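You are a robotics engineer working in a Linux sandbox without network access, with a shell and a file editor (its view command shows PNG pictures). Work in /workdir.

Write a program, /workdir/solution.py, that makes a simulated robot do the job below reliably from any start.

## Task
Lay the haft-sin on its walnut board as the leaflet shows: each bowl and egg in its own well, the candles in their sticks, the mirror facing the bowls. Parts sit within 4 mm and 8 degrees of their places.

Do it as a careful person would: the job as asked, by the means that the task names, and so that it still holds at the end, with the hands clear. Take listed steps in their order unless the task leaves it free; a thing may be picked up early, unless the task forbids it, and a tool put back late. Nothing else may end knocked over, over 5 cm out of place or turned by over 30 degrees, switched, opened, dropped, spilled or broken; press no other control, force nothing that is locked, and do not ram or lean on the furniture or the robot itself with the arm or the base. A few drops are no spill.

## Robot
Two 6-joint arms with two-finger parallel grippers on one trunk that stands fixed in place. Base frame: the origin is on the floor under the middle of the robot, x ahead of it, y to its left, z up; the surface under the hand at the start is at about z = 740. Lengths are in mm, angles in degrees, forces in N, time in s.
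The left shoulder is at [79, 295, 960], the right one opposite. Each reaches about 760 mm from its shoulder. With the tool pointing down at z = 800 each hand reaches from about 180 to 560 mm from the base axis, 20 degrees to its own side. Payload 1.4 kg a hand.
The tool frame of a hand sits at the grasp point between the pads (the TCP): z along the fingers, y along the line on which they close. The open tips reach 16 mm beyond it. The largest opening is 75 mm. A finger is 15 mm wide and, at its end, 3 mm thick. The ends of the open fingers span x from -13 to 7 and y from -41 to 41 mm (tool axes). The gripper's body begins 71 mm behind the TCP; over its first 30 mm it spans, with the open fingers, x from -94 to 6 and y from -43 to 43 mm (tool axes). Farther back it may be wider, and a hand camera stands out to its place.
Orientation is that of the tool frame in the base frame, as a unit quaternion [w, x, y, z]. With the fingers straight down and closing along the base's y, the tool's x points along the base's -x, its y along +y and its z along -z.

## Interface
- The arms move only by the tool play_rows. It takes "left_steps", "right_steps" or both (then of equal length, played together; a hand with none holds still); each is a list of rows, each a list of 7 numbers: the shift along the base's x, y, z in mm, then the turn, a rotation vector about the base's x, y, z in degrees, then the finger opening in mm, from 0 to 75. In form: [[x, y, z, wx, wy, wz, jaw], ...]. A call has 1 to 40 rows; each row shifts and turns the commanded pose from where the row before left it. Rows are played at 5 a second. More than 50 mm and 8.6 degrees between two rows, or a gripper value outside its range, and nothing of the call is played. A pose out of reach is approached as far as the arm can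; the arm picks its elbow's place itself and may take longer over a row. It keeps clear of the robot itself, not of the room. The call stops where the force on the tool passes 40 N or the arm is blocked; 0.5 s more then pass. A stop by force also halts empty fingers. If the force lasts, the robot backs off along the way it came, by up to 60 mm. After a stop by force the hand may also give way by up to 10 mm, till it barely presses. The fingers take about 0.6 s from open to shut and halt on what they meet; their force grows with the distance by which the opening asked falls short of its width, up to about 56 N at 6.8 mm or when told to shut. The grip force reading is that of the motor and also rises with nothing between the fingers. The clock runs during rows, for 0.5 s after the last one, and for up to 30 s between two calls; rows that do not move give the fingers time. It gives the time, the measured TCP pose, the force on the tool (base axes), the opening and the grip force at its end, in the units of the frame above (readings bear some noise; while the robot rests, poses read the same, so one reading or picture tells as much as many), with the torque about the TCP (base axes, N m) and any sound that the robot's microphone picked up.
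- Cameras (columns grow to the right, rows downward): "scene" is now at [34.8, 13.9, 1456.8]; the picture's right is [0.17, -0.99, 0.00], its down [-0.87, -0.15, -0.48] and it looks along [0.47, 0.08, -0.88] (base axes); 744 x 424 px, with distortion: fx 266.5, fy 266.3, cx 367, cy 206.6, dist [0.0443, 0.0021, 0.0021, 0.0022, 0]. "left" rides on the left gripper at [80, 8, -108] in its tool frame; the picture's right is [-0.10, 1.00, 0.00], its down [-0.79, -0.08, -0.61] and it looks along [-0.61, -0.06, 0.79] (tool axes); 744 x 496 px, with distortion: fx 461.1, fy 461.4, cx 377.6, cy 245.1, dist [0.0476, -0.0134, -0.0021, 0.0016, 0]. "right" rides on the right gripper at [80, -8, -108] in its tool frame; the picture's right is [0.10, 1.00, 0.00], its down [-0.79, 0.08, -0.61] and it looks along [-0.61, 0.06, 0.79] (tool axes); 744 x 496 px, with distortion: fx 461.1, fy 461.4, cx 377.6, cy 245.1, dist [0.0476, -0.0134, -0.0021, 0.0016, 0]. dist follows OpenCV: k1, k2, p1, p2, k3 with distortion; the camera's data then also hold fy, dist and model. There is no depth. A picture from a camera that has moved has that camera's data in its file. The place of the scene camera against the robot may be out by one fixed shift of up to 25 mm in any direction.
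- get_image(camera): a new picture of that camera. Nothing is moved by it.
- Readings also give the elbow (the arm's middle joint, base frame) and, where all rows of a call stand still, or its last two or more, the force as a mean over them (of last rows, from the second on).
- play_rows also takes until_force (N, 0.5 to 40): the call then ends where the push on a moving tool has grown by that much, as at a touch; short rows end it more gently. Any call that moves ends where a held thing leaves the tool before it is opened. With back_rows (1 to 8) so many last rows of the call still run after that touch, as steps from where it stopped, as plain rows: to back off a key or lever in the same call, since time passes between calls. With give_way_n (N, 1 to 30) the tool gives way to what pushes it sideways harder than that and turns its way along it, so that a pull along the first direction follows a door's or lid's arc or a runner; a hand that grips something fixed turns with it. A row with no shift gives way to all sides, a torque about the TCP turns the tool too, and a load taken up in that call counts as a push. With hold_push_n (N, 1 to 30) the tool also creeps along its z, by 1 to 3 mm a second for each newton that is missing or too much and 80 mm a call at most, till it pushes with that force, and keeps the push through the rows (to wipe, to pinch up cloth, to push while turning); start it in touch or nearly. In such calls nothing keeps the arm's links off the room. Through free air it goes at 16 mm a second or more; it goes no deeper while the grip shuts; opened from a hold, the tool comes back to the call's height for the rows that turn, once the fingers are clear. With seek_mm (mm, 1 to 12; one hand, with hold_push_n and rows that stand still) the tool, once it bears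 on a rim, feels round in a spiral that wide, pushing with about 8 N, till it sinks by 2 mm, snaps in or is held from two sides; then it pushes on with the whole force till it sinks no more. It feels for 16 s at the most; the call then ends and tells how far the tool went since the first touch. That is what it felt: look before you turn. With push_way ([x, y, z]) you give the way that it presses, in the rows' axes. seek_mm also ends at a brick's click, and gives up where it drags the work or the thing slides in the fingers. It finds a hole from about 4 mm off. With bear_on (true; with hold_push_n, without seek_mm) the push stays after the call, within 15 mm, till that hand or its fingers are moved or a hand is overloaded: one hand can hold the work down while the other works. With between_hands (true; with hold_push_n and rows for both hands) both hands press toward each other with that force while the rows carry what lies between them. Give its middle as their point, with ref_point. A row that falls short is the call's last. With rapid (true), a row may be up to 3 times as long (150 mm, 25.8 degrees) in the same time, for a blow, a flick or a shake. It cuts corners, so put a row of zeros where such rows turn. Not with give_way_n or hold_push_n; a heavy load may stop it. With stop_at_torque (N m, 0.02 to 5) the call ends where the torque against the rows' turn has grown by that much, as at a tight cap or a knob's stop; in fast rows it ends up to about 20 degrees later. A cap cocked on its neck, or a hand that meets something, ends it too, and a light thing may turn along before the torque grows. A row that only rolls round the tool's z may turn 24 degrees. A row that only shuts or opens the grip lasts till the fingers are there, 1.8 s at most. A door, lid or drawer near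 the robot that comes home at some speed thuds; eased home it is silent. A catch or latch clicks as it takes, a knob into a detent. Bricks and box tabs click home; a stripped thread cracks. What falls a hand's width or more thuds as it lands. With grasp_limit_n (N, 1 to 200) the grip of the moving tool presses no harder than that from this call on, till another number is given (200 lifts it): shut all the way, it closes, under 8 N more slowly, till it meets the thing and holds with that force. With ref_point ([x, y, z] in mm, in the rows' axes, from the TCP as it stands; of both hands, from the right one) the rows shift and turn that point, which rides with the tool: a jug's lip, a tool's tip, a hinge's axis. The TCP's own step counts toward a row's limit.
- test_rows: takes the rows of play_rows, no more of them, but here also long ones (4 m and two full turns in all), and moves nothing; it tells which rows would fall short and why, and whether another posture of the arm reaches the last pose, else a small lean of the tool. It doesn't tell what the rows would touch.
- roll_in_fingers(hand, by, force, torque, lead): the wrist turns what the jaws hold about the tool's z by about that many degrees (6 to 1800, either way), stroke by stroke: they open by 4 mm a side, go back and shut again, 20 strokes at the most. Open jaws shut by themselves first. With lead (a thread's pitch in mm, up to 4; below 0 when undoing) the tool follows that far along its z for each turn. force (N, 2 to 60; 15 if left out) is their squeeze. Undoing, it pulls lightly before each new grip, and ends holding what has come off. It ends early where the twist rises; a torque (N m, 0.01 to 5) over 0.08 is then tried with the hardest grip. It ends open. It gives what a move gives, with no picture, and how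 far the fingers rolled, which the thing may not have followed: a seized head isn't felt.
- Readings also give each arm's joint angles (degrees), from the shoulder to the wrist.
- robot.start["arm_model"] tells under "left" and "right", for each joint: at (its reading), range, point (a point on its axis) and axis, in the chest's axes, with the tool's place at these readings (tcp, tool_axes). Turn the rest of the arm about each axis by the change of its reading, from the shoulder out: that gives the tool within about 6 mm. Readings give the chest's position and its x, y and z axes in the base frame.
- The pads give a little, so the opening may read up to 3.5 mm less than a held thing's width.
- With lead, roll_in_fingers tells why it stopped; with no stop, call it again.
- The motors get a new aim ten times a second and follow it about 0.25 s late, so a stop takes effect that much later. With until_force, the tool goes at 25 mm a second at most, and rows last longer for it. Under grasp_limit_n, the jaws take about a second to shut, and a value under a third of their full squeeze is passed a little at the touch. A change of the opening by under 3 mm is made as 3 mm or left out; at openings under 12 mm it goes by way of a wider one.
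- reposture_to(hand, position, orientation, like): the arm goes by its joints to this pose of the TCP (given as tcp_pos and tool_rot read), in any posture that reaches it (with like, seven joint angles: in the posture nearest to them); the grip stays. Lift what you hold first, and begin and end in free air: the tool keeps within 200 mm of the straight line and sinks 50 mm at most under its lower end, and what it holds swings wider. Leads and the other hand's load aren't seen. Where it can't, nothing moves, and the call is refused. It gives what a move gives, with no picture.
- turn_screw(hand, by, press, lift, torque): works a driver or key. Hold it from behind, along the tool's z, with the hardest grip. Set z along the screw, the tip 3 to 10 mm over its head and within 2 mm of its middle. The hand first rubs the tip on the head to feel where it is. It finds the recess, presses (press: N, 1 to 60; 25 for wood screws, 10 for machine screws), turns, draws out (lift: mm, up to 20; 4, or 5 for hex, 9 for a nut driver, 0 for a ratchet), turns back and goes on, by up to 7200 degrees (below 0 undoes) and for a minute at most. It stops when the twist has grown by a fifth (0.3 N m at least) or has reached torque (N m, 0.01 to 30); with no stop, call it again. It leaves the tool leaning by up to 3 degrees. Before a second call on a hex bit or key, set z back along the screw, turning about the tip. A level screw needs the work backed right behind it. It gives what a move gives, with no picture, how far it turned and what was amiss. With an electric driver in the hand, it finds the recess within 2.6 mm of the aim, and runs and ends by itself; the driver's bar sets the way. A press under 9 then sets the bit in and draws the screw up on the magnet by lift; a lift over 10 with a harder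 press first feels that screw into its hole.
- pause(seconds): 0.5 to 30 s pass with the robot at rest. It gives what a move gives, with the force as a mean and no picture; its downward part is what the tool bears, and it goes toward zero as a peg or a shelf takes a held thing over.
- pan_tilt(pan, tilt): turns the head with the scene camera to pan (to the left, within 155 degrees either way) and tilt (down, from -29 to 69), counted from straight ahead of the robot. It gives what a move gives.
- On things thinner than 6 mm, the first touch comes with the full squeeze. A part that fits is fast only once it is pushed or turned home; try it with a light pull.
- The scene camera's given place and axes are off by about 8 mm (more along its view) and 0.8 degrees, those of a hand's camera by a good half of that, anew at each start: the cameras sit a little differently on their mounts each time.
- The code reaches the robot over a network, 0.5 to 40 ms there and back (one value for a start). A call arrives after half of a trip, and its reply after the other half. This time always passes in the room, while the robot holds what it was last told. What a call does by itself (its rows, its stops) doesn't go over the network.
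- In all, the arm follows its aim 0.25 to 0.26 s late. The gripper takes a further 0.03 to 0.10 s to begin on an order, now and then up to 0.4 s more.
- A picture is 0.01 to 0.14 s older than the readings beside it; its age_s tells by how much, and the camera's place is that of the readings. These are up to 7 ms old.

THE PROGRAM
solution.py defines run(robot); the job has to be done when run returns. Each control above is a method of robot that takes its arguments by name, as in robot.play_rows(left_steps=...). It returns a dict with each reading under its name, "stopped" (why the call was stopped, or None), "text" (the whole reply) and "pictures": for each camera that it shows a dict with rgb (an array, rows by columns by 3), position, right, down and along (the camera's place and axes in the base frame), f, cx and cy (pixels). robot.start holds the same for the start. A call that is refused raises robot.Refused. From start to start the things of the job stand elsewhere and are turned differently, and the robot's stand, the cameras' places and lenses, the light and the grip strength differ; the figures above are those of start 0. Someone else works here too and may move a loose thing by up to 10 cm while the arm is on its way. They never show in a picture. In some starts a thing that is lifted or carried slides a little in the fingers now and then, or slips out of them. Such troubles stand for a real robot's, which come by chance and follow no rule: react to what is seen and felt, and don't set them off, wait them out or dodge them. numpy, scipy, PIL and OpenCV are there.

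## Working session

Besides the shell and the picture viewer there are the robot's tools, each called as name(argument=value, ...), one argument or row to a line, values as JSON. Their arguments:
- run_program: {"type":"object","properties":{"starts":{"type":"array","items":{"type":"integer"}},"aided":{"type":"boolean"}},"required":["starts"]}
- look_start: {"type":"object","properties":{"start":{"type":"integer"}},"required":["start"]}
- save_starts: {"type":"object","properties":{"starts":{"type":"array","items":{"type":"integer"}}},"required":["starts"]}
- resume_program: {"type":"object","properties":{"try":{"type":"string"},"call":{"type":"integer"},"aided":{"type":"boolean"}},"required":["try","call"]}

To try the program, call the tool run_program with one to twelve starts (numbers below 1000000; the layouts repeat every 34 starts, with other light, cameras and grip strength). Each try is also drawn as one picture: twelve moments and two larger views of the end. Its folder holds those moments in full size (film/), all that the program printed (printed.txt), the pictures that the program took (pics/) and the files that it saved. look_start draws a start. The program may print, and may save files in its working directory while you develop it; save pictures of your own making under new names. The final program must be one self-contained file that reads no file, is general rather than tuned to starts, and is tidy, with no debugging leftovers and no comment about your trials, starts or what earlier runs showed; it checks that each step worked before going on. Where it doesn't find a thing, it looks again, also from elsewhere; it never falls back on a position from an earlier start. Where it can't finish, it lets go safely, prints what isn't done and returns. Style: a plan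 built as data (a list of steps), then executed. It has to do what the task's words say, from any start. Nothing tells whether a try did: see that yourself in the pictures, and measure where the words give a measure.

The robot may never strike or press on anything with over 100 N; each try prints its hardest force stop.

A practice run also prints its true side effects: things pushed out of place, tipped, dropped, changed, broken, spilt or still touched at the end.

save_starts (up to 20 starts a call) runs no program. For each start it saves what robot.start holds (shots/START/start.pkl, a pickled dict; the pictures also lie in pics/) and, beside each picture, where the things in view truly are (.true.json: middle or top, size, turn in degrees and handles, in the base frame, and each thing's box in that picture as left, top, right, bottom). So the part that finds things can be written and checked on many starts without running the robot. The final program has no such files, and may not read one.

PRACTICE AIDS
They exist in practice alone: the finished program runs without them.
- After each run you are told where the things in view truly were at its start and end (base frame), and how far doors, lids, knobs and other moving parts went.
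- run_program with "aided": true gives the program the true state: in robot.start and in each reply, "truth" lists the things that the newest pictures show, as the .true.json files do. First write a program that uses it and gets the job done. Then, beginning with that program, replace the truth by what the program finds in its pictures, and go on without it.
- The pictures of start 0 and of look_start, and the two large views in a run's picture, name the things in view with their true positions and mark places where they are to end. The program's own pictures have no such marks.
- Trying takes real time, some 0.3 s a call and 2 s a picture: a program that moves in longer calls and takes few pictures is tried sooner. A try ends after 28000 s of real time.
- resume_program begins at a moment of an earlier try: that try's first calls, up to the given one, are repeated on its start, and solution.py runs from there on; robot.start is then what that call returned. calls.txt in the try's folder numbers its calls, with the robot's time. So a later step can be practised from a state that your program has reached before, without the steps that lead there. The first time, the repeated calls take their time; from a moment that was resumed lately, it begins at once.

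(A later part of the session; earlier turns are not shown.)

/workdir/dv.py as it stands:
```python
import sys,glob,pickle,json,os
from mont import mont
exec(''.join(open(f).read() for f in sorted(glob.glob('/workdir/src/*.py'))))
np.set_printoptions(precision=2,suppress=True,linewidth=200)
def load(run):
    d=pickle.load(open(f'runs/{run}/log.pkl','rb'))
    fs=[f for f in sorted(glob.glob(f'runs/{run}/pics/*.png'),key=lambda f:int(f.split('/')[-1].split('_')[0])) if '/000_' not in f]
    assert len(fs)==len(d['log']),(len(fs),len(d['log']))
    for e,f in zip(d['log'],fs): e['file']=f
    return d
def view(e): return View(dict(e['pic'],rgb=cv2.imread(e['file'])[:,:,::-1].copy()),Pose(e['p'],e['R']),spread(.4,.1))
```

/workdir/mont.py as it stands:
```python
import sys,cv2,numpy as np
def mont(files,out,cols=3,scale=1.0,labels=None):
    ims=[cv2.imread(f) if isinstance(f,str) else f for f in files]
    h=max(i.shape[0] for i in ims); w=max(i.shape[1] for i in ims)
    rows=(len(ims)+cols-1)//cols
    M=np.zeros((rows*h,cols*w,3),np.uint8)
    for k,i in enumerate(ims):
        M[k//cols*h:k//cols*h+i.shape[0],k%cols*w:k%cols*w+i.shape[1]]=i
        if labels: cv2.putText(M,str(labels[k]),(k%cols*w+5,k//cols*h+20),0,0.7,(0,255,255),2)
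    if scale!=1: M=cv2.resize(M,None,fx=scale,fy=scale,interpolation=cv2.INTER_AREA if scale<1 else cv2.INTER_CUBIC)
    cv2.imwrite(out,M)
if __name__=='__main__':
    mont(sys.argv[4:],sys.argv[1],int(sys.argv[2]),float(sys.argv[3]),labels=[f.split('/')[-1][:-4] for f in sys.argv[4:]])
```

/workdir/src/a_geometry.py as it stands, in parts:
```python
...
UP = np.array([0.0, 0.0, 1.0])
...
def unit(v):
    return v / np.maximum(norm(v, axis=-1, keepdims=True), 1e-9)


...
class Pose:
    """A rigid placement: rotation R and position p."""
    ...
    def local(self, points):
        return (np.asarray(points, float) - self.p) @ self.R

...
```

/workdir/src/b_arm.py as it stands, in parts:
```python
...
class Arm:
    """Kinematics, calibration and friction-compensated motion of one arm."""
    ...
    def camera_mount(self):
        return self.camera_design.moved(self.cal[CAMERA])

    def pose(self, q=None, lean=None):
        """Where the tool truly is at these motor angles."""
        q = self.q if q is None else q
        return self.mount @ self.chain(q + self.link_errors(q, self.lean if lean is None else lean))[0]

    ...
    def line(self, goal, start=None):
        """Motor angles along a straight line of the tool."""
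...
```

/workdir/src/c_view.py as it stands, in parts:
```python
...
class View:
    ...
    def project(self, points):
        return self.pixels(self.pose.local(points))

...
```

View /workdir/v/m.png

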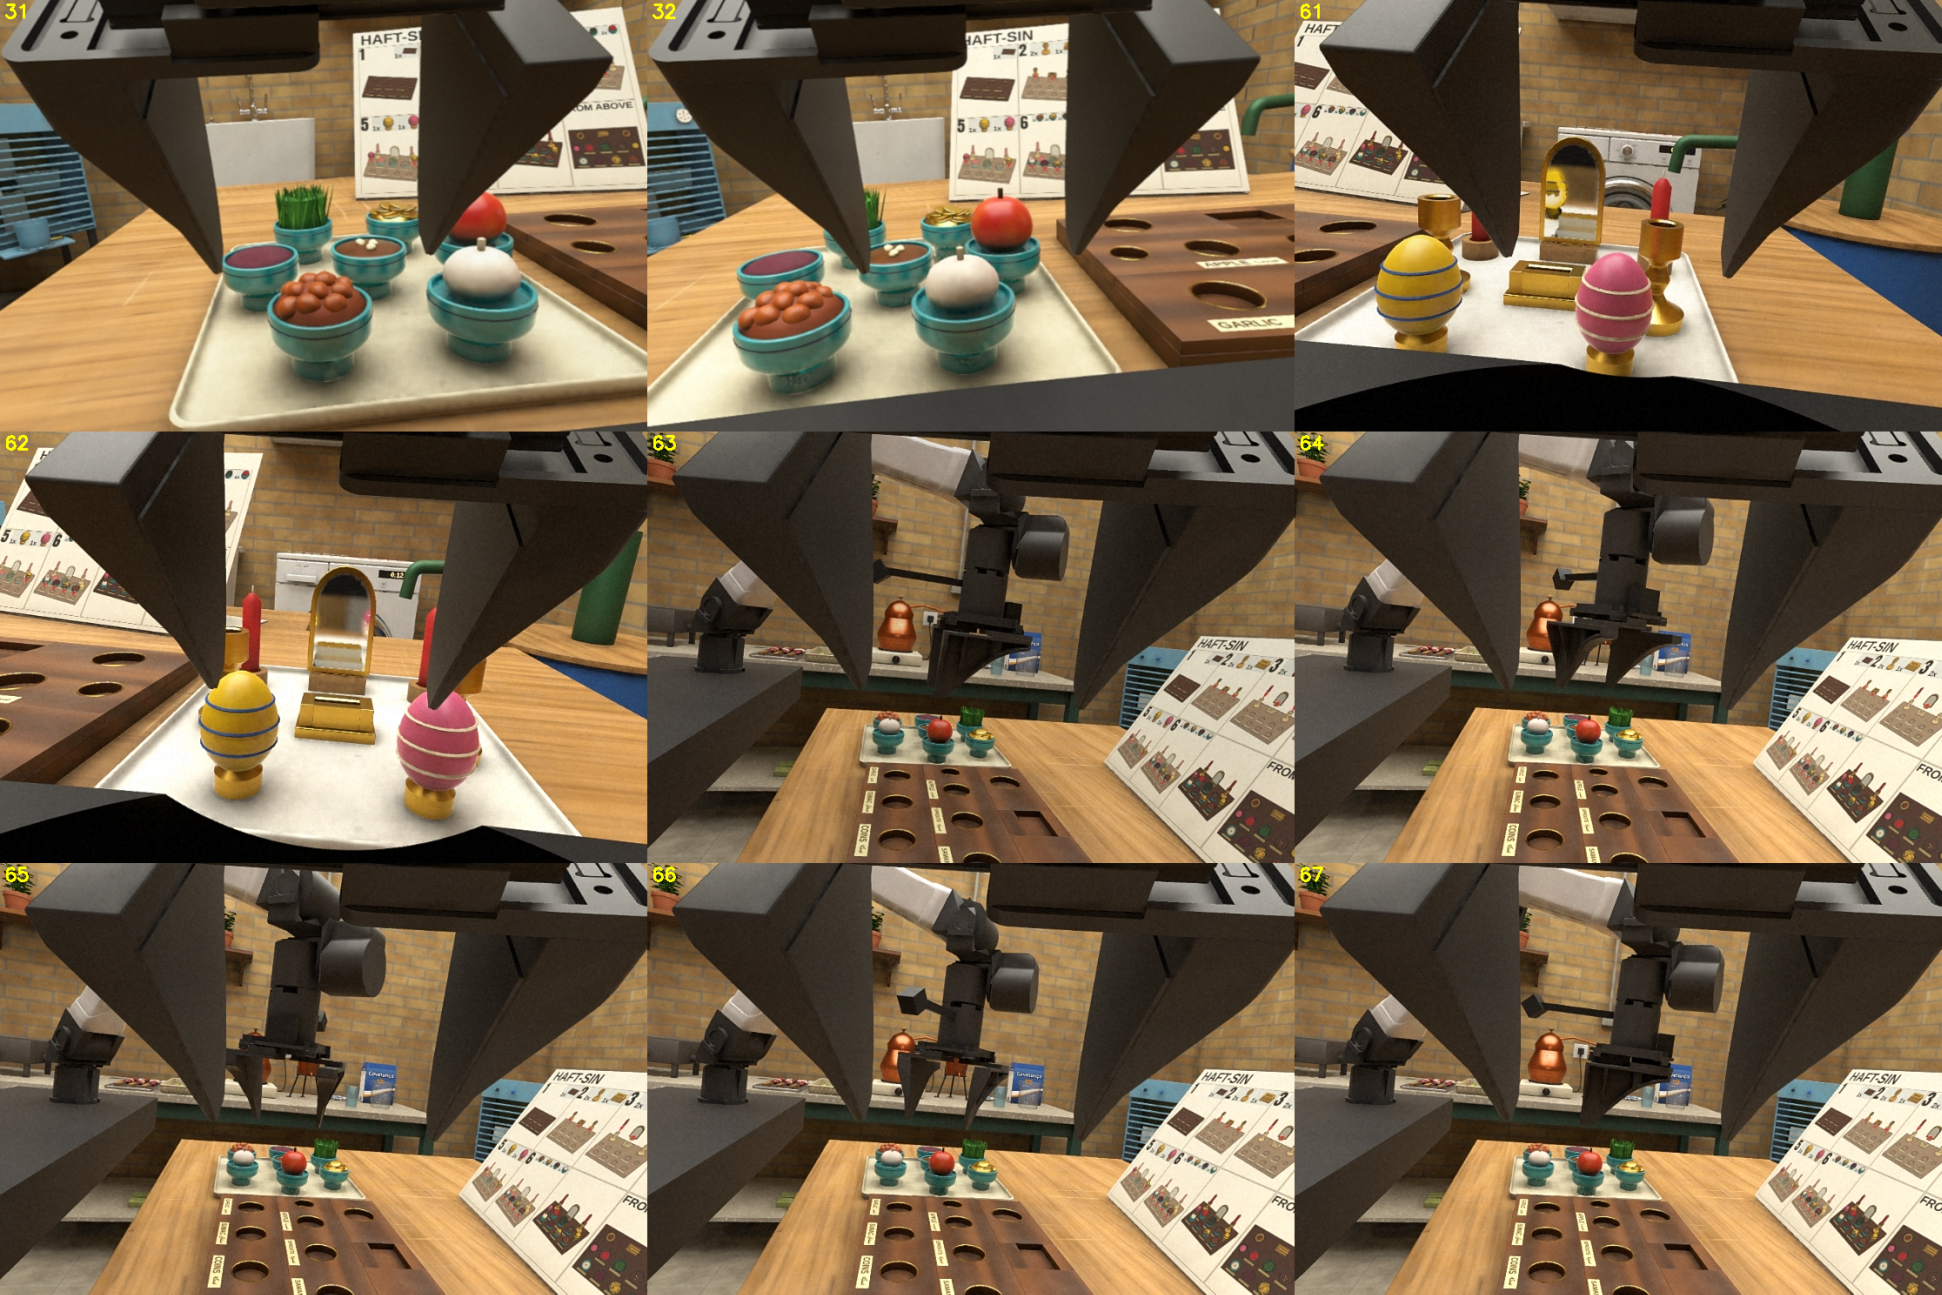

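```bash
cd /workdir; cat >> dv.py <<'E'
def rect(v,c,half,z0,z1,s=8,side=None,step=10,up=UP):
    c=np.array(c,float)
    if side is None: side=unit(np.cross(c-v.pose.p,UP))
    a,b=np.meshgrid(np.arange(-half*s,half*s)/s,z1-np.arange((z1-z0)*s)/s)
    uv=v.project(c+a[...,None]*side+b[...,None]*up).astype(np.float32)
    im=cv2.remap(v.rgb[:,:,::-1],uv,None,cv2.INTER_CUBIC).copy();o=im.copy()
    for x in range(-half//step*step,half,step): cv2.line(o,((x+half)*s,0),((x+half)*s,9999),(0,255,0));cv2.putText(im,str(x),((x+half)*s,12),0,.45,(0,0,255),1)
    for z in range(z0//step*step,z1,step): cv2.line(o,(0,(z1-z)*s),(9999,(z1-z)*s),(0,255,0));cv2.putText(im,str(z),(0,(z1-z)*s),0,.45,(0,0,255),1)
    return cv2.addWeighted(im,.65,o,.35,0)
def truth(d,n,k=0):
    t=[t for t in d['truth'] if n in t['name']][k];return np.array([*t['centre'][:2],744.])
E
python3 - <<'E'
from dv import *
d=load('007_start33');L=d['log']
o=[rect(view(L[i]),truth(d,n,k),35,-10,85,7) for i,n,k in((32,'garlic',0),(31,'oleaster',0),(32,'apple',0),(31,'sprout',0),(62,'yellow',0),(61,'candlestick',1),(50,'candlestick',0),(61,'mirror foot',0))]
mont(o,'v/m.png',4)
for i in (32,31,61,62,50): print(L[i]['p'])
E
```

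```text
[140.82 268.99 871.99]
[143.43 358.32 873.67]
[ 146.83 -381.07  868.34]
[ 147.23 -321.53  868.2 ]
[ 260.4  -140.34  948.58]
```

View /workdir/v/m.png

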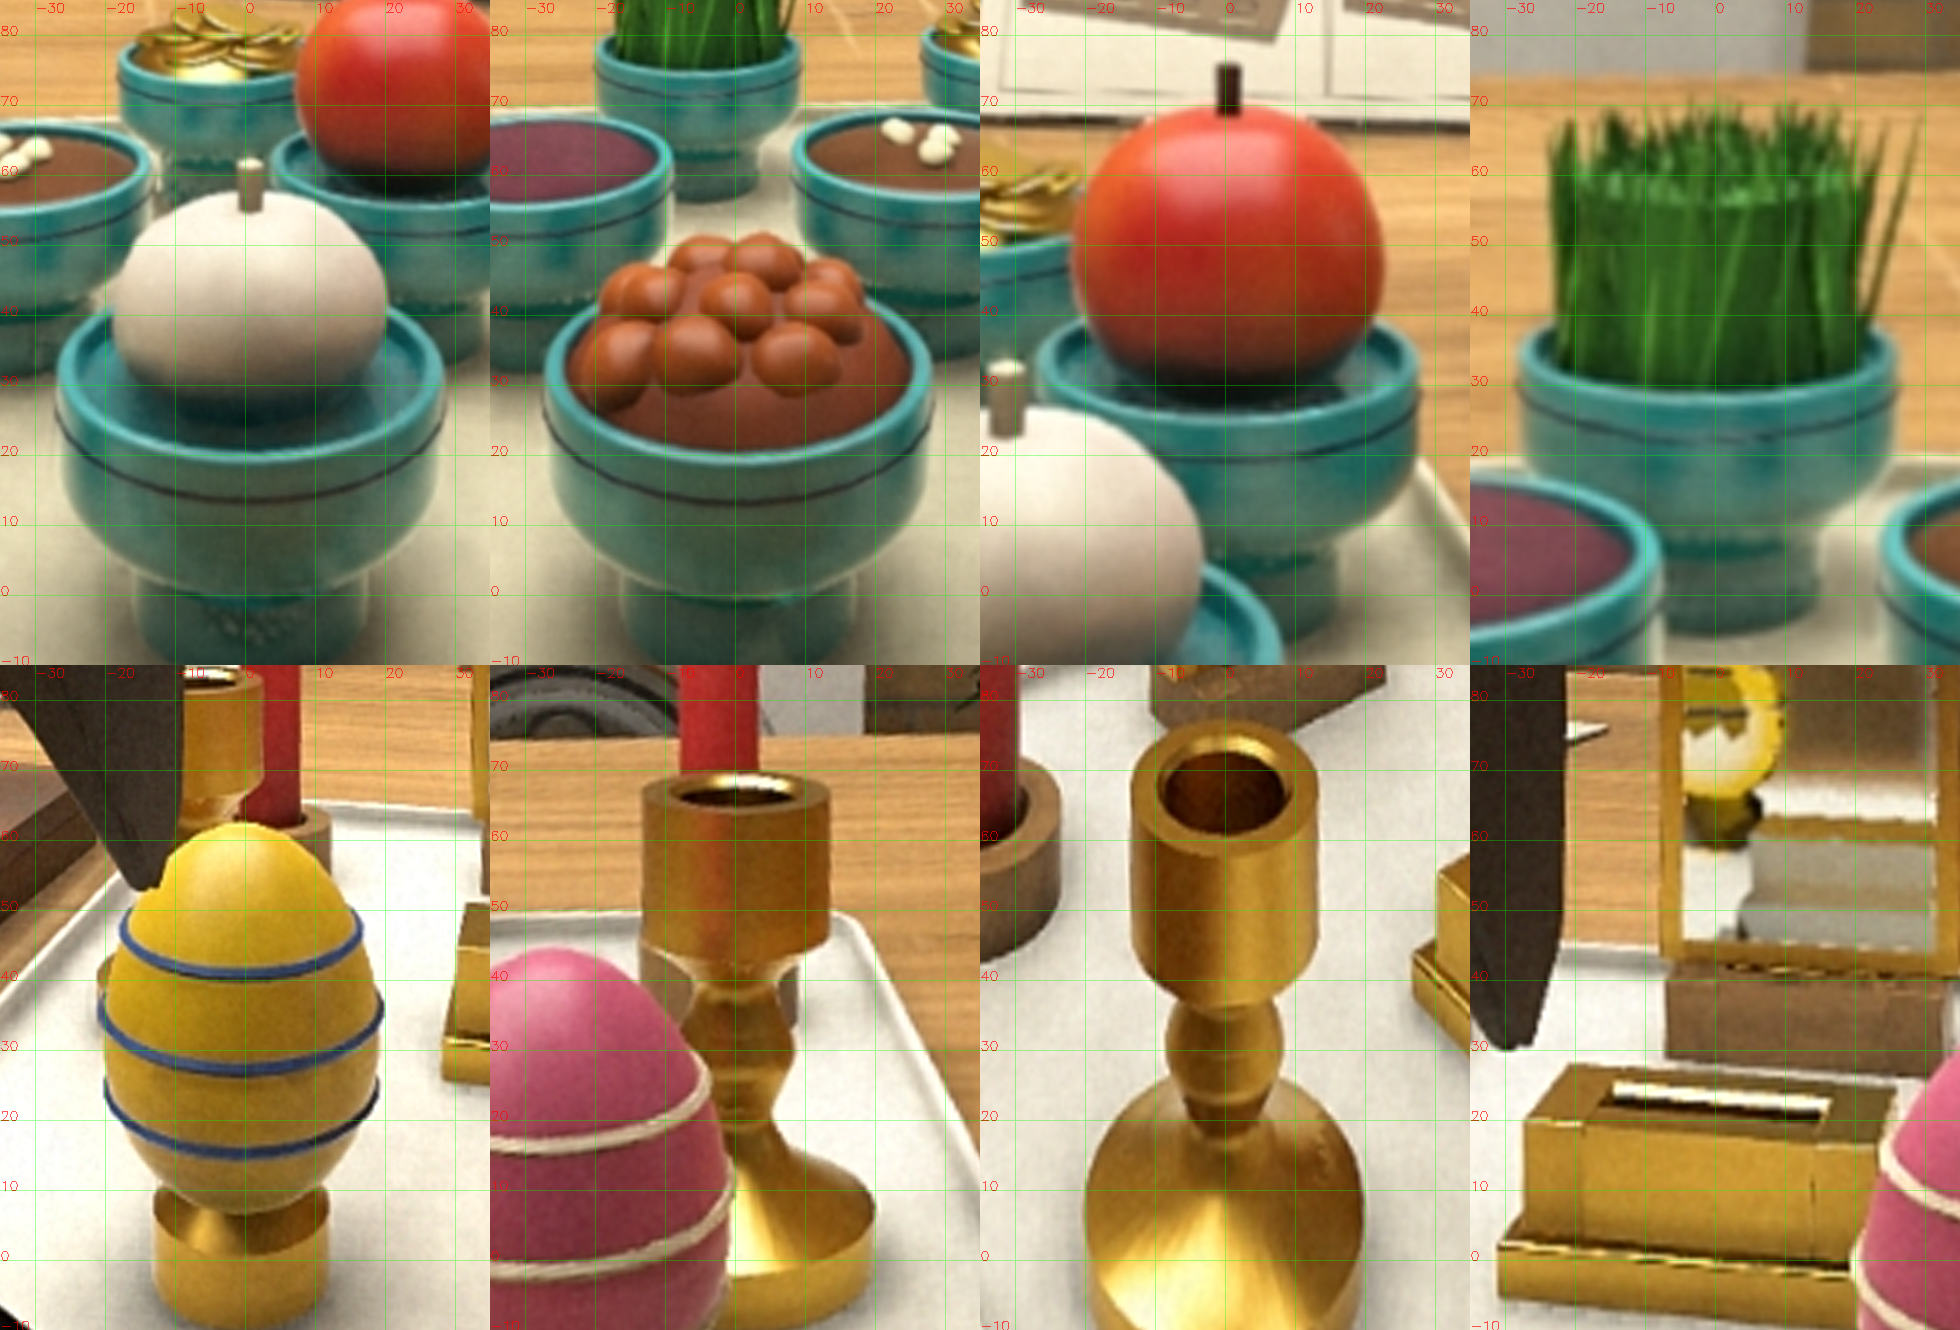

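```bash
cd /workdir; cat >> dv.py <<'E'
def arms(d,s):
    class Rb: start=pickle.load(open(f'shots/{s}/start.pkl','rb'))
    A={h:Arm(Rb,h) for h in('left','right')}
    for h,a in A.items(): a.cal=d['cal'][h];a.camera_design=Pose(*d['design'][h])
    return A
E
python3 - <<'E'
from dv import *
d=load('007_start33');L=d['log'];A=arms(d,33)
o=[]
for i,off,side in((63,[0,-37,0],[-1,0,0]),(67,[0,-10,0],[-1,0,0]),(65,[0,0,0],[0,1,0])):
    q,lean,w=L[i]['all']['left'];T=A['left'].pose(q,lean);v=view(L[i])
    print(T.local(v.pose.p),A['left'].camera_mount.p)
    o.append(rect(v,T(off),130,-30,270,3,T.R@side,20,-T.R[:,2]))
mont([o[0][:,30:],o[1][:,:720],o[2][:,:]],'v/m.png',3,.85)
E
```

```text
[  71.51 -493.74  -64.14] [  82.18   10.22 -111.39]
[ -56.94 -499.15  -71.63] [  82.18   10.22 -111.39]
[-489.3    99.12  -73.97] [  82.18   10.22 -111.39]
```

View /workdir/v/m.png

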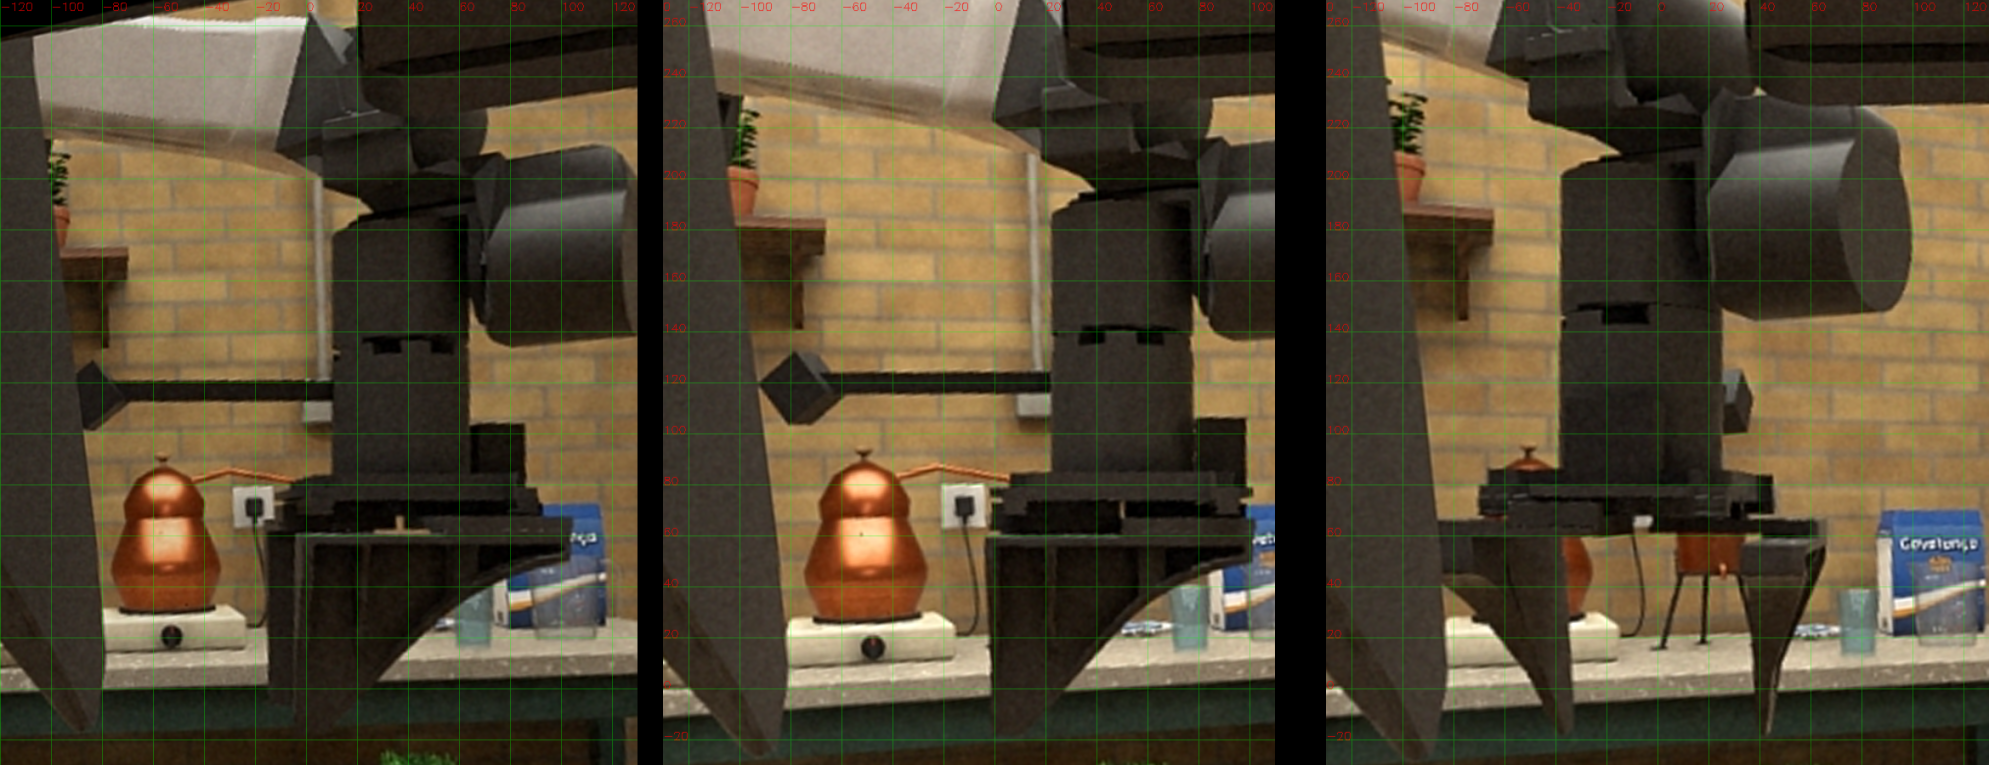

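```bash
cd /workdir; ls; ls runs src; wc -l src/*.py *.py; cat src/a_geometry.py
```

```text
__pycache__
am.py
am2.py
ba.py
base.txt
bt.py
build.sh
cal.pkl
cal2.pkl
core.py
dev.py
dv.py
exp1.py
exp_common.py
fr.py
kin.py
mont.py
pics
runs
shots
solution.py
src
start0
survey.py
v
runs:
002_start1
004_start0
005_start1
006_start0
006_start33
006_start8
007_start33

src:
a_geometry.py
b_arm.py
c_view.py
   97 src/a_geometry.py
  235 src/b_arm.py
  202 src/c_view.py
   34 am.py
   30 am2.py
   25 ba.py
   83 bt.py
  332 core.py
   18 dev.py
   27 dv.py
   41 exp1.py
   34 exp_common.py
    2 fr.py
   64 kin.py
   13 mont.py
  609 solution.py
    9 survey.py
 1855 total
import cv2
import numpy as np
from scipy.ndimage import gaussian_filter1d, map_coordinates
from scipy.spatial.transform import Rotation

# ---------------------------------------------------------------- geometry

DEG = np.pi / 180
UP = np.array([0.0, 0.0, 1.0])
TABLE_Z, TRAY_Z, BOARD_Z = 740.0, 744.0, 762.0


class Trouble(Exception):
    """A step did not work as planned."""


def norm(v, **kw):
    return np.linalg.norm(v, **kw)


def unit(v):
    return v / np.maximum(norm(v, axis=-1, keepdims=True), 1e-9)


def skew(v):
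    return np.array([[0, -v[2], v[1]], [v[2], 0, -v[0]], [-v[1], v[0], 0.0]])


def turn(v):
    """Rotation matrix of a rotation vector (radians)."""
    angle, k = norm(v), skew(v)
    if angle < 1e-9:
        return np.eye(3) + k
    return np.eye(3) + np.sin(angle) / angle * k + (1 - np.cos(angle)) / angle ** 2 * k @ k


def wrap(angle, period=2 * np.pi):
    return (angle + period / 2) % period - period / 2


class Pose:
    """A rigid placement: rotation R and position p."""

    def __init__(self, p=(0, 0, 0), R=None):
        self.p = np.array(p, float)
        self.R = np.eye(3) if R is None else np.array(R, float)

    @staticmethod
    def upright(p, yaw=0.0):
        return Pose(p, turn(UP * yaw))

    def __matmul__(self, other):
        return Pose(self.R @ other.p + self.p, self.R @ other.R)

    def __call__(self, points):
        return np.asarray(points, float) @ self.R.T + self.p

    def __sub__(self, other):
        """Shift and rotation vector that lead from other to self."""
        return np.r_[self.p - other.p, Rotation.from_matrix(self.R @ other.R.T).as_rotvec()]

    def inv(self):
        return Pose(-self.R.T @ self.p, self.R.T)

    def local(self, points):
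        return (np.asarray(points, float) - self.p) @ self.R

    def moved(self, step):
        """Shifted by step[:3] and turned about its own origin by step[3:]."""
        return Pose(self.p + step[:3], turn(step[3:]) @ self.R if len(step) > 3 else self.R)

    def raised(self, height):
        return Pose(self.p + UP * height, self.R)

    @property
    def yaw(self):
        return np.arctan2(self.R[1, 0], self.R[0, 0])

    @property
    def tilt(self):
        return np.arccos(np.clip(self.R[2, 2], -1, 1))


def tool_axes(pitch, heading):
    """Tool axes with level jaws; the fingers point down, swung by pitch toward heading."""
    pitch, heading = np.broadcast_arrays(pitch, heading)
    ahead = np.stack([np.cos(heading), np.sin(heading), 0 * heading], -1)
    s, c = np.sin(pitch)[..., None], np.cos(pitch)[..., None]
    x, z = -c * ahead - s * UP, s * ahead - c * UP
    return np.stack([x, np.cross(z, x), z], -1)


def spread(shift, angle):
    """Covariance of a pose that is uncertain by so many mm and degrees."""
    return np.diag(np.r_[np.ones(3) * shift, np.ones(3) * angle * DEG] ** 2)
```

```bash
cd /workdir; cat src/b_arm.py
```

```text
# ---------------------------------------------------------------- the arms

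JOINT_LOW = np.array([-148, -88, 30, -88, 2, -118]) * DEG
JOINT_HIGH = np.array([173, 118, 175, 88, 178, 118]) * DEG
UPPER_ARM, FOREARM, FOREARM_RISE, WRIST_LINK, HAND_LENGTH, HAND_OFFSET = 264, 245, 60, 74, 166.4, 44
FRICTION_LEAD = np.array([0.42, 0.7, 1.1, 1.15, 0.95, 0.85]) * DEG
OPEN = 75.0

# Unknowns of an arm's calibration, with their likely values and spreads.
ZERO, SAG, PLAY, CAMERA, MOUNT = slice(0, 6), slice(6, 12), slice(12, 18), slice(18, 24), slice(24, 30)
CAL_MEAN = np.r_[np.zeros(6), np.array([0, .05, .2, .2, .2, 0]) * DEG,
                 np.array([-.2, -.07, -.02, -.04, -.12, -.08]) * DEG, np.zeros(12)]
CAL_SPREAD = np.r_[np.full(6, 2.2 * DEG), np.array([.01, .06, .15, .3, .3, .01]) * DEG, np.full(6, .05 * DEG),
                   np.full(3, 5.0), np.full(3, .5 * DEG), [12, 8, 5], np.array([.4, .9, .1]) * DEG]


class Arm:
    """Kinematics, calibration and friction-compensated motion of one arm."""

    def __init__(self, robot, name):
        self.robot, self.name = robot, name
        self.side = g = 1 if name == "left" else -1
        start = robot.start
        self.root = np.round(np.add(start["chest position"], start["arm_model"][name]["point"][0] * np.array([1, 1, 0])))
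        wrist = UPPER_ARM + FOREARM + WRIST_LINK
        self.points = self.root + np.array([[0, 0, 0], [20, 0, 0], [20, 0, UPPER_ARM],
                                            [20 - FOREARM_RISE, 0, UPPER_ARM + FOREARM],
                                            [20 - FOREARM_RISE, 0, wrist], [20 - FOREARM_RISE, 0, wrist]])
        self.axes = np.array([[0, 0, -g], [0, 1, 0], [0, 1, 0], [0, 1, 0], [-g, 0, 0], [0, 1, 0]], float)
        self.tool = Pose(self.points[5] + [HAND_OFFSET, -g * HAND_LENGTH, 0], [[1, 0, 0], [0, 0, -g], [0, g, 0]])
        self.cal = CAL_MEAN.copy()
        self.cal_cov = np.diag(CAL_SPREAD ** 2)
        self.lean = np.zeros(6)
        self.extra_lead = np.zeros((2, 6))
        self.jaw = OPEN
        self.q = None
        self.read(start)
        self.command = self.q.copy()
        self.camera_design = self.chain(self.q)[0].inv() @ stated_pose(start["pictures"][name])

    def chain(self, q):
        """Tool pose, joint points and joint axes at these joint angles."""
        link, points, axes = Pose(), [], []
        for point, axis, angle in zip(self.points, self.axes, q):
            points.append(link(point))
            axes.append(link.R @ axis)
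            rotation = turn(axis * angle)
            link = link @ Pose(point - rotation @ point, rotation)
        return link @ self.tool, np.array(points), np.array(axes)

    def jacobian(self, q, point=None):
        tool, points, axes = self.chain(q)
        return np.r_[np.cross(axes, (tool.p if point is None else point) - points).T, axes.T]

    def link_angles(self, p, R):
        """Inverse kinematics for one or many tool poses; NaN where out of reach."""
        x, y, z = R[..., 0], R[..., 1], R[..., 2]
        w = p - HAND_LENGTH * z - HAND_OFFSET * x - self.root
        swing = np.arctan2(w[..., 1], w[..., 0])
        out = np.stack([np.cos(swing), np.sin(swing), 0 * swing], -1)
        pitch = np.arctan2((z * out).sum(-1), z[..., 2]) % (2 * np.pi)
        r = np.hypot(w[..., 0], w[..., 1]) - 20 - WRIST_LINK * np.sin(pitch)
        h = w[..., 2] - WRIST_LINK * np.cos(pitch)
        fore = np.hypot(FOREARM, FOREARM_RISE)
        c = (r * r + h * h - UPPER_ARM ** 2 - fore ** 2) / (2 * UPPER_ARM * fore)
        bend = np.arccos(np.where(np.abs(c) <= 1, c, np.nan))
        shoulder = np.arctan2(r, h) - np.arctan2(fore * np.sin(bend), UPPER_ARM + fore * c)
        elbow = bend + np.arctan2(FOREARM_RISE, FOREARM)
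        across = np.arccos(np.clip(-self.side * (z * np.cross(UP, out)).sum(-1), -1, 1))
        u = np.cos(pitch)[..., None] * out - np.sin(pitch)[..., None] * UP
        roll = np.arctan2(self.side * (u * y).sum(-1), (u * x).sum(-1))
        return np.stack([-self.side * swing, shoulder, elbow, pitch - shoulder - elbow, across, roll], -1)

    def weight_torques(self, q):
        """Rough torques of the arm's own weight on its joints (N m)."""
        s1, s2, s3 = np.moveaxis(np.sin(np.cumsum(q[..., 1:4], -1) - np.array([0, .24, 0])), -1, 0)
        wrist = 0.25 * s3 * (4 + 2.6 * np.sin(q[..., 4]))
        elbow = wrist + 5.1 * s2
        sideways = 0.63 * np.cos(q[..., 4]) * -np.cos(q[..., 1:4].sum(-1))
        return np.stack([0 * s1, elbow + 8.4 * s1, elbow, wrist, sideways, 0 * s1], -1)

    def link_errors(self, q, lean):
        return self.cal[ZERO] + self.cal[SAG] * self.weight_torques(q) + self.cal[PLAY] * lean

    @property
    def mount(self):
        rotation = turn(self.cal[MOUNT][3:])
        return Pose(self.root - rotation @ self.root + self.cal[MOUNT][:3], rotation)

    @property
    def camera_mount(self):
        return self.camera_design.moved(self.cal[CAMERA])

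    def pose(self, q=None, lean=None):
        """Where the tool truly is at these motor angles."""
        q = self.q if q is None else q
        return self.mount @ self.chain(q + self.link_errors(q, self.lean if lean is None else lean))[0]

    def camera(self, q, lean):
        """True pose of the hand camera and its derivative by the calibration."""
        mount = self.mount
        tool, points, axes = self.chain(q + self.link_errors(q, lean))
        tool, points, axes = mount @ tool, mount(points), axes @ mount.R.T
        camera = tool @ self.camera_mount
        joints = np.r_[np.cross(axes, camera.p - points).T, axes.T]
        by_mount = np.eye(6)
        by_mount[:3, 3:] = -skew(camera.p - self.root)
        return camera, np.c_[joints, joints * self.weight_torques(q), joints * lean,
                             np.kron(np.eye(2), tool.R), by_mount]

    def solve(self, p, R, lean=0.0):
        """Motor angles that truly bring the tool to one or many poses."""
        mount = self.mount
        links = self.link_angles(mount.local(p), mount.R.T @ R)
        return links - self.link_errors(links - self.cal[ZERO], lean)

    @staticmethod
    def room(q):
        """Least distance of the joints from their limits (degrees); negative where out of reach."""
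        return np.nan_to_num(np.minimum(q - JOINT_LOW, JOINT_HIGH - q).min(-1) / DEG, nan=-99.0)

    def read(self, reply):
        """Take in a reply: joint angles (refined by the tool's position), opening and force."""
        q = np.delete(reply[self.name + "_joint angles"], 2) * DEG
        slope = self.jacobian(q)[:3]
        miss = reply[self.name + "_tcp_pos"] - self.chain(q)[0].p
        q = q + slope.T @ np.linalg.solve(slope @ slope.T + np.eye(3) * (0.08 / (0.04 * DEG)) ** 2, miss)
        if self.q is not None:
            self.lean = np.clip(self.lean + (q - self.q) / (0.2 * DEG), -1, 1)
        self.q = q
        self.width = reply[self.name + "_gripper_width"]
        self.force = np.array(reply.get(self.name + "_mean force", reply[self.name + "_wrist_force"]))

    def lead(self, q, way):
        """How far the command must run ahead of each joint to move it that way against friction."""
        size = FRICTION_LEAD + np.array([0, .11 * DEG, 0, 0, 0, 0]) * np.abs(self.weight_torques(q))
        return way * (size + np.where(way > 0, self.extra_lead[0], self.extra_lead[1]))

    def play(self, commands, jaw=None, rest=1, **options):
        """Send joint commands, one a row, as the tool steps that bring them about."""
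        self.jaw = self.jaw if jaw is None else float(np.clip(jaw, 0, OPEN))
        rows, aims = [], []
        q, at = self.command, self.chain(self.command)[0]
        for goal in list(commands) + [commands[-1] if len(commands) else q] * rest:
            goal = np.clip(goal, JOINT_LOW - np.array([-1, -1, 5, -1, -1, -1]) * DEG, JOINT_HIGH - DEG)
            step = self.chain(goal)[0] - at
            count = int(max(norm(step[:3]) / 44, norm(step[3:]) / (7.5 * DEG))) + 1
            for aim in np.linspace(q, goal, count + 1)[1:]:
                pose = self.chain(aim)[0]
                step, at = pose - at, pose
                rows.append([float(v) for v in np.r_[step[:3], step[3:] / DEG, self.jaw]])
                aims.append(aim)
            q = goal
        for first in range(0, len(rows), 40):
            reply = self.robot.play_rows(**{self.name + "_steps": rows[first:first + 40]}, **options)
            self.read(reply)
            self.command = aims[first:first + 40][-1]
            if reply["stopped"]:
                self.command = self.q.copy()
                raise Trouble(f"the {self.name} arm was stopped: {reply['stopped']}")
        return reply

    def follow(self, path, speed=200.0, jaw=None, rest=1):
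        """Move along motor angles at about this speed (mm/s), easing in and out."""
        path = np.array([self.q] + list(path))
        tips = np.array([self.chain(q)[0].p for q in path])
        legs = np.maximum(norm(np.diff(tips, axis=0), axis=1), 200 * np.abs(np.diff(path, axis=0)).max(1)) + 1e-6
        along = np.r_[0, np.cumsum(legs)]
        marks = [0.0]
        while marks[-1] < along[-1]:
            ease = 3 + 0.6 * min(marks[-1] + 6, along[-1] - marks[-1])
            marks.append(min(along[-1], marks[-1] + min(0.2 * speed, ease)))
        stops = np.array([np.interp(marks, along, column) for column in path.T]).T
        commands, held, way = [], self.q, np.zeros(6)
        for q in stops[1:]:
            moving = np.abs(q - held) > 0.06 * DEG
            way, held = np.where(moving, np.sign(q - held), way), np.where(moving, q, held)
            commands.append(q + self.lead(q, way))
        before = self.q
        reply = self.play(commands, jaw, rest)
        self.learn_friction(before, way, 0.3)
        return reply

    def learn_friction(self, before, way, gain):
        """Joints that have just slid show how much lead they need."""
        slid = (self.q - before) * way > 0.08 * DEG
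        miss = np.clip((self.command - self.q - self.lead(self.q, way)) * way, -DEG, DEG) * gain
        self.extra_lead += miss * slid * np.array([way > 0, way < 0])
        self.extra_lead = np.clip(self.extra_lead, -0.8 * DEG, 1.2 * DEG)

    def nudge(self, change, rows=1, rest=1):
        """Move the joints by small angles, taking up each joint's friction first."""
        way = np.sign(change) * (np.abs(change) > 0.03 * DEG)
        ahead = self.command - self.q
        needed = self.lead(self.q, way)
        taut = ahead * way > 0.75 * needed * way
        ahead = np.where(way == 0, 0.8 * ahead, np.where(taut, ahead, 0.95 * needed))
        before = self.q
        self.play([self.q + ahead + change * (way != 0) * k / rows for k in range(1, rows + 1)], rest=rest)
        self.learn_friction(before, way, 0.5)

    def correction(self, goal, held, lever, height_weight=1.0):
        """Joint changes that bring the carried frame `held` to `goal`; an angle counts as at this lever (mm)."""
        now = self.pose() @ held
        weight = np.r_[1, 1, height_weight, np.full(3, lever)]
        slope = self.jacobian(self.q + self.cal[ZERO], self.mount.local(now.p)) * weight[:, None]
        miss = (goal - now) * weight
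        effort = np.diag(np.array([30, 60, 40, 12, 10, 3.0]) ** 2)
        change = np.linalg.solve(slope.T @ slope + effort, slope.T @ miss)
        slack = self.cal[PLAY] * (np.clip(self.lean + change / (0.2 * DEG), -1, 1) - self.lean)
        return change - slack, norm(miss)

    def settle(self, goal, held=Pose(), tolerance=0.7, lever=30.0, height_weight=0.5, tries=6):
        """Close the loop on the joint readings until the carried frame is at the goal."""
        for _ in range(tries):
            change, miss = self.correction(goal, held, lever, height_weight)
            if miss < tolerance:
                break
            self.nudge(change, rows=1 + int(miss / 10))
        return self.correction(goal, held, lever, height_weight)[1]

    def line(self, goal, start=None):
        """Motor angles along a straight line of the tool."""
        start = start or self.pose()
        step = goal - start
        count = int(max(norm(step[:3]) / 12, norm(step[3:]) / (4 * DEG))) + 1
        poses = [start.moved(step * k / count) for k in range(1, count + 1)]
        return self.solve(np.array([t.p for t in poses]), np.array([t.R for t in poses]), self.lean)


def stated_pose(picture):
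    u, _, v = np.linalg.svd(np.array([picture["right"], picture["down"], picture["along"]]).T)
    return Pose(picture["position"], u @ v)
```

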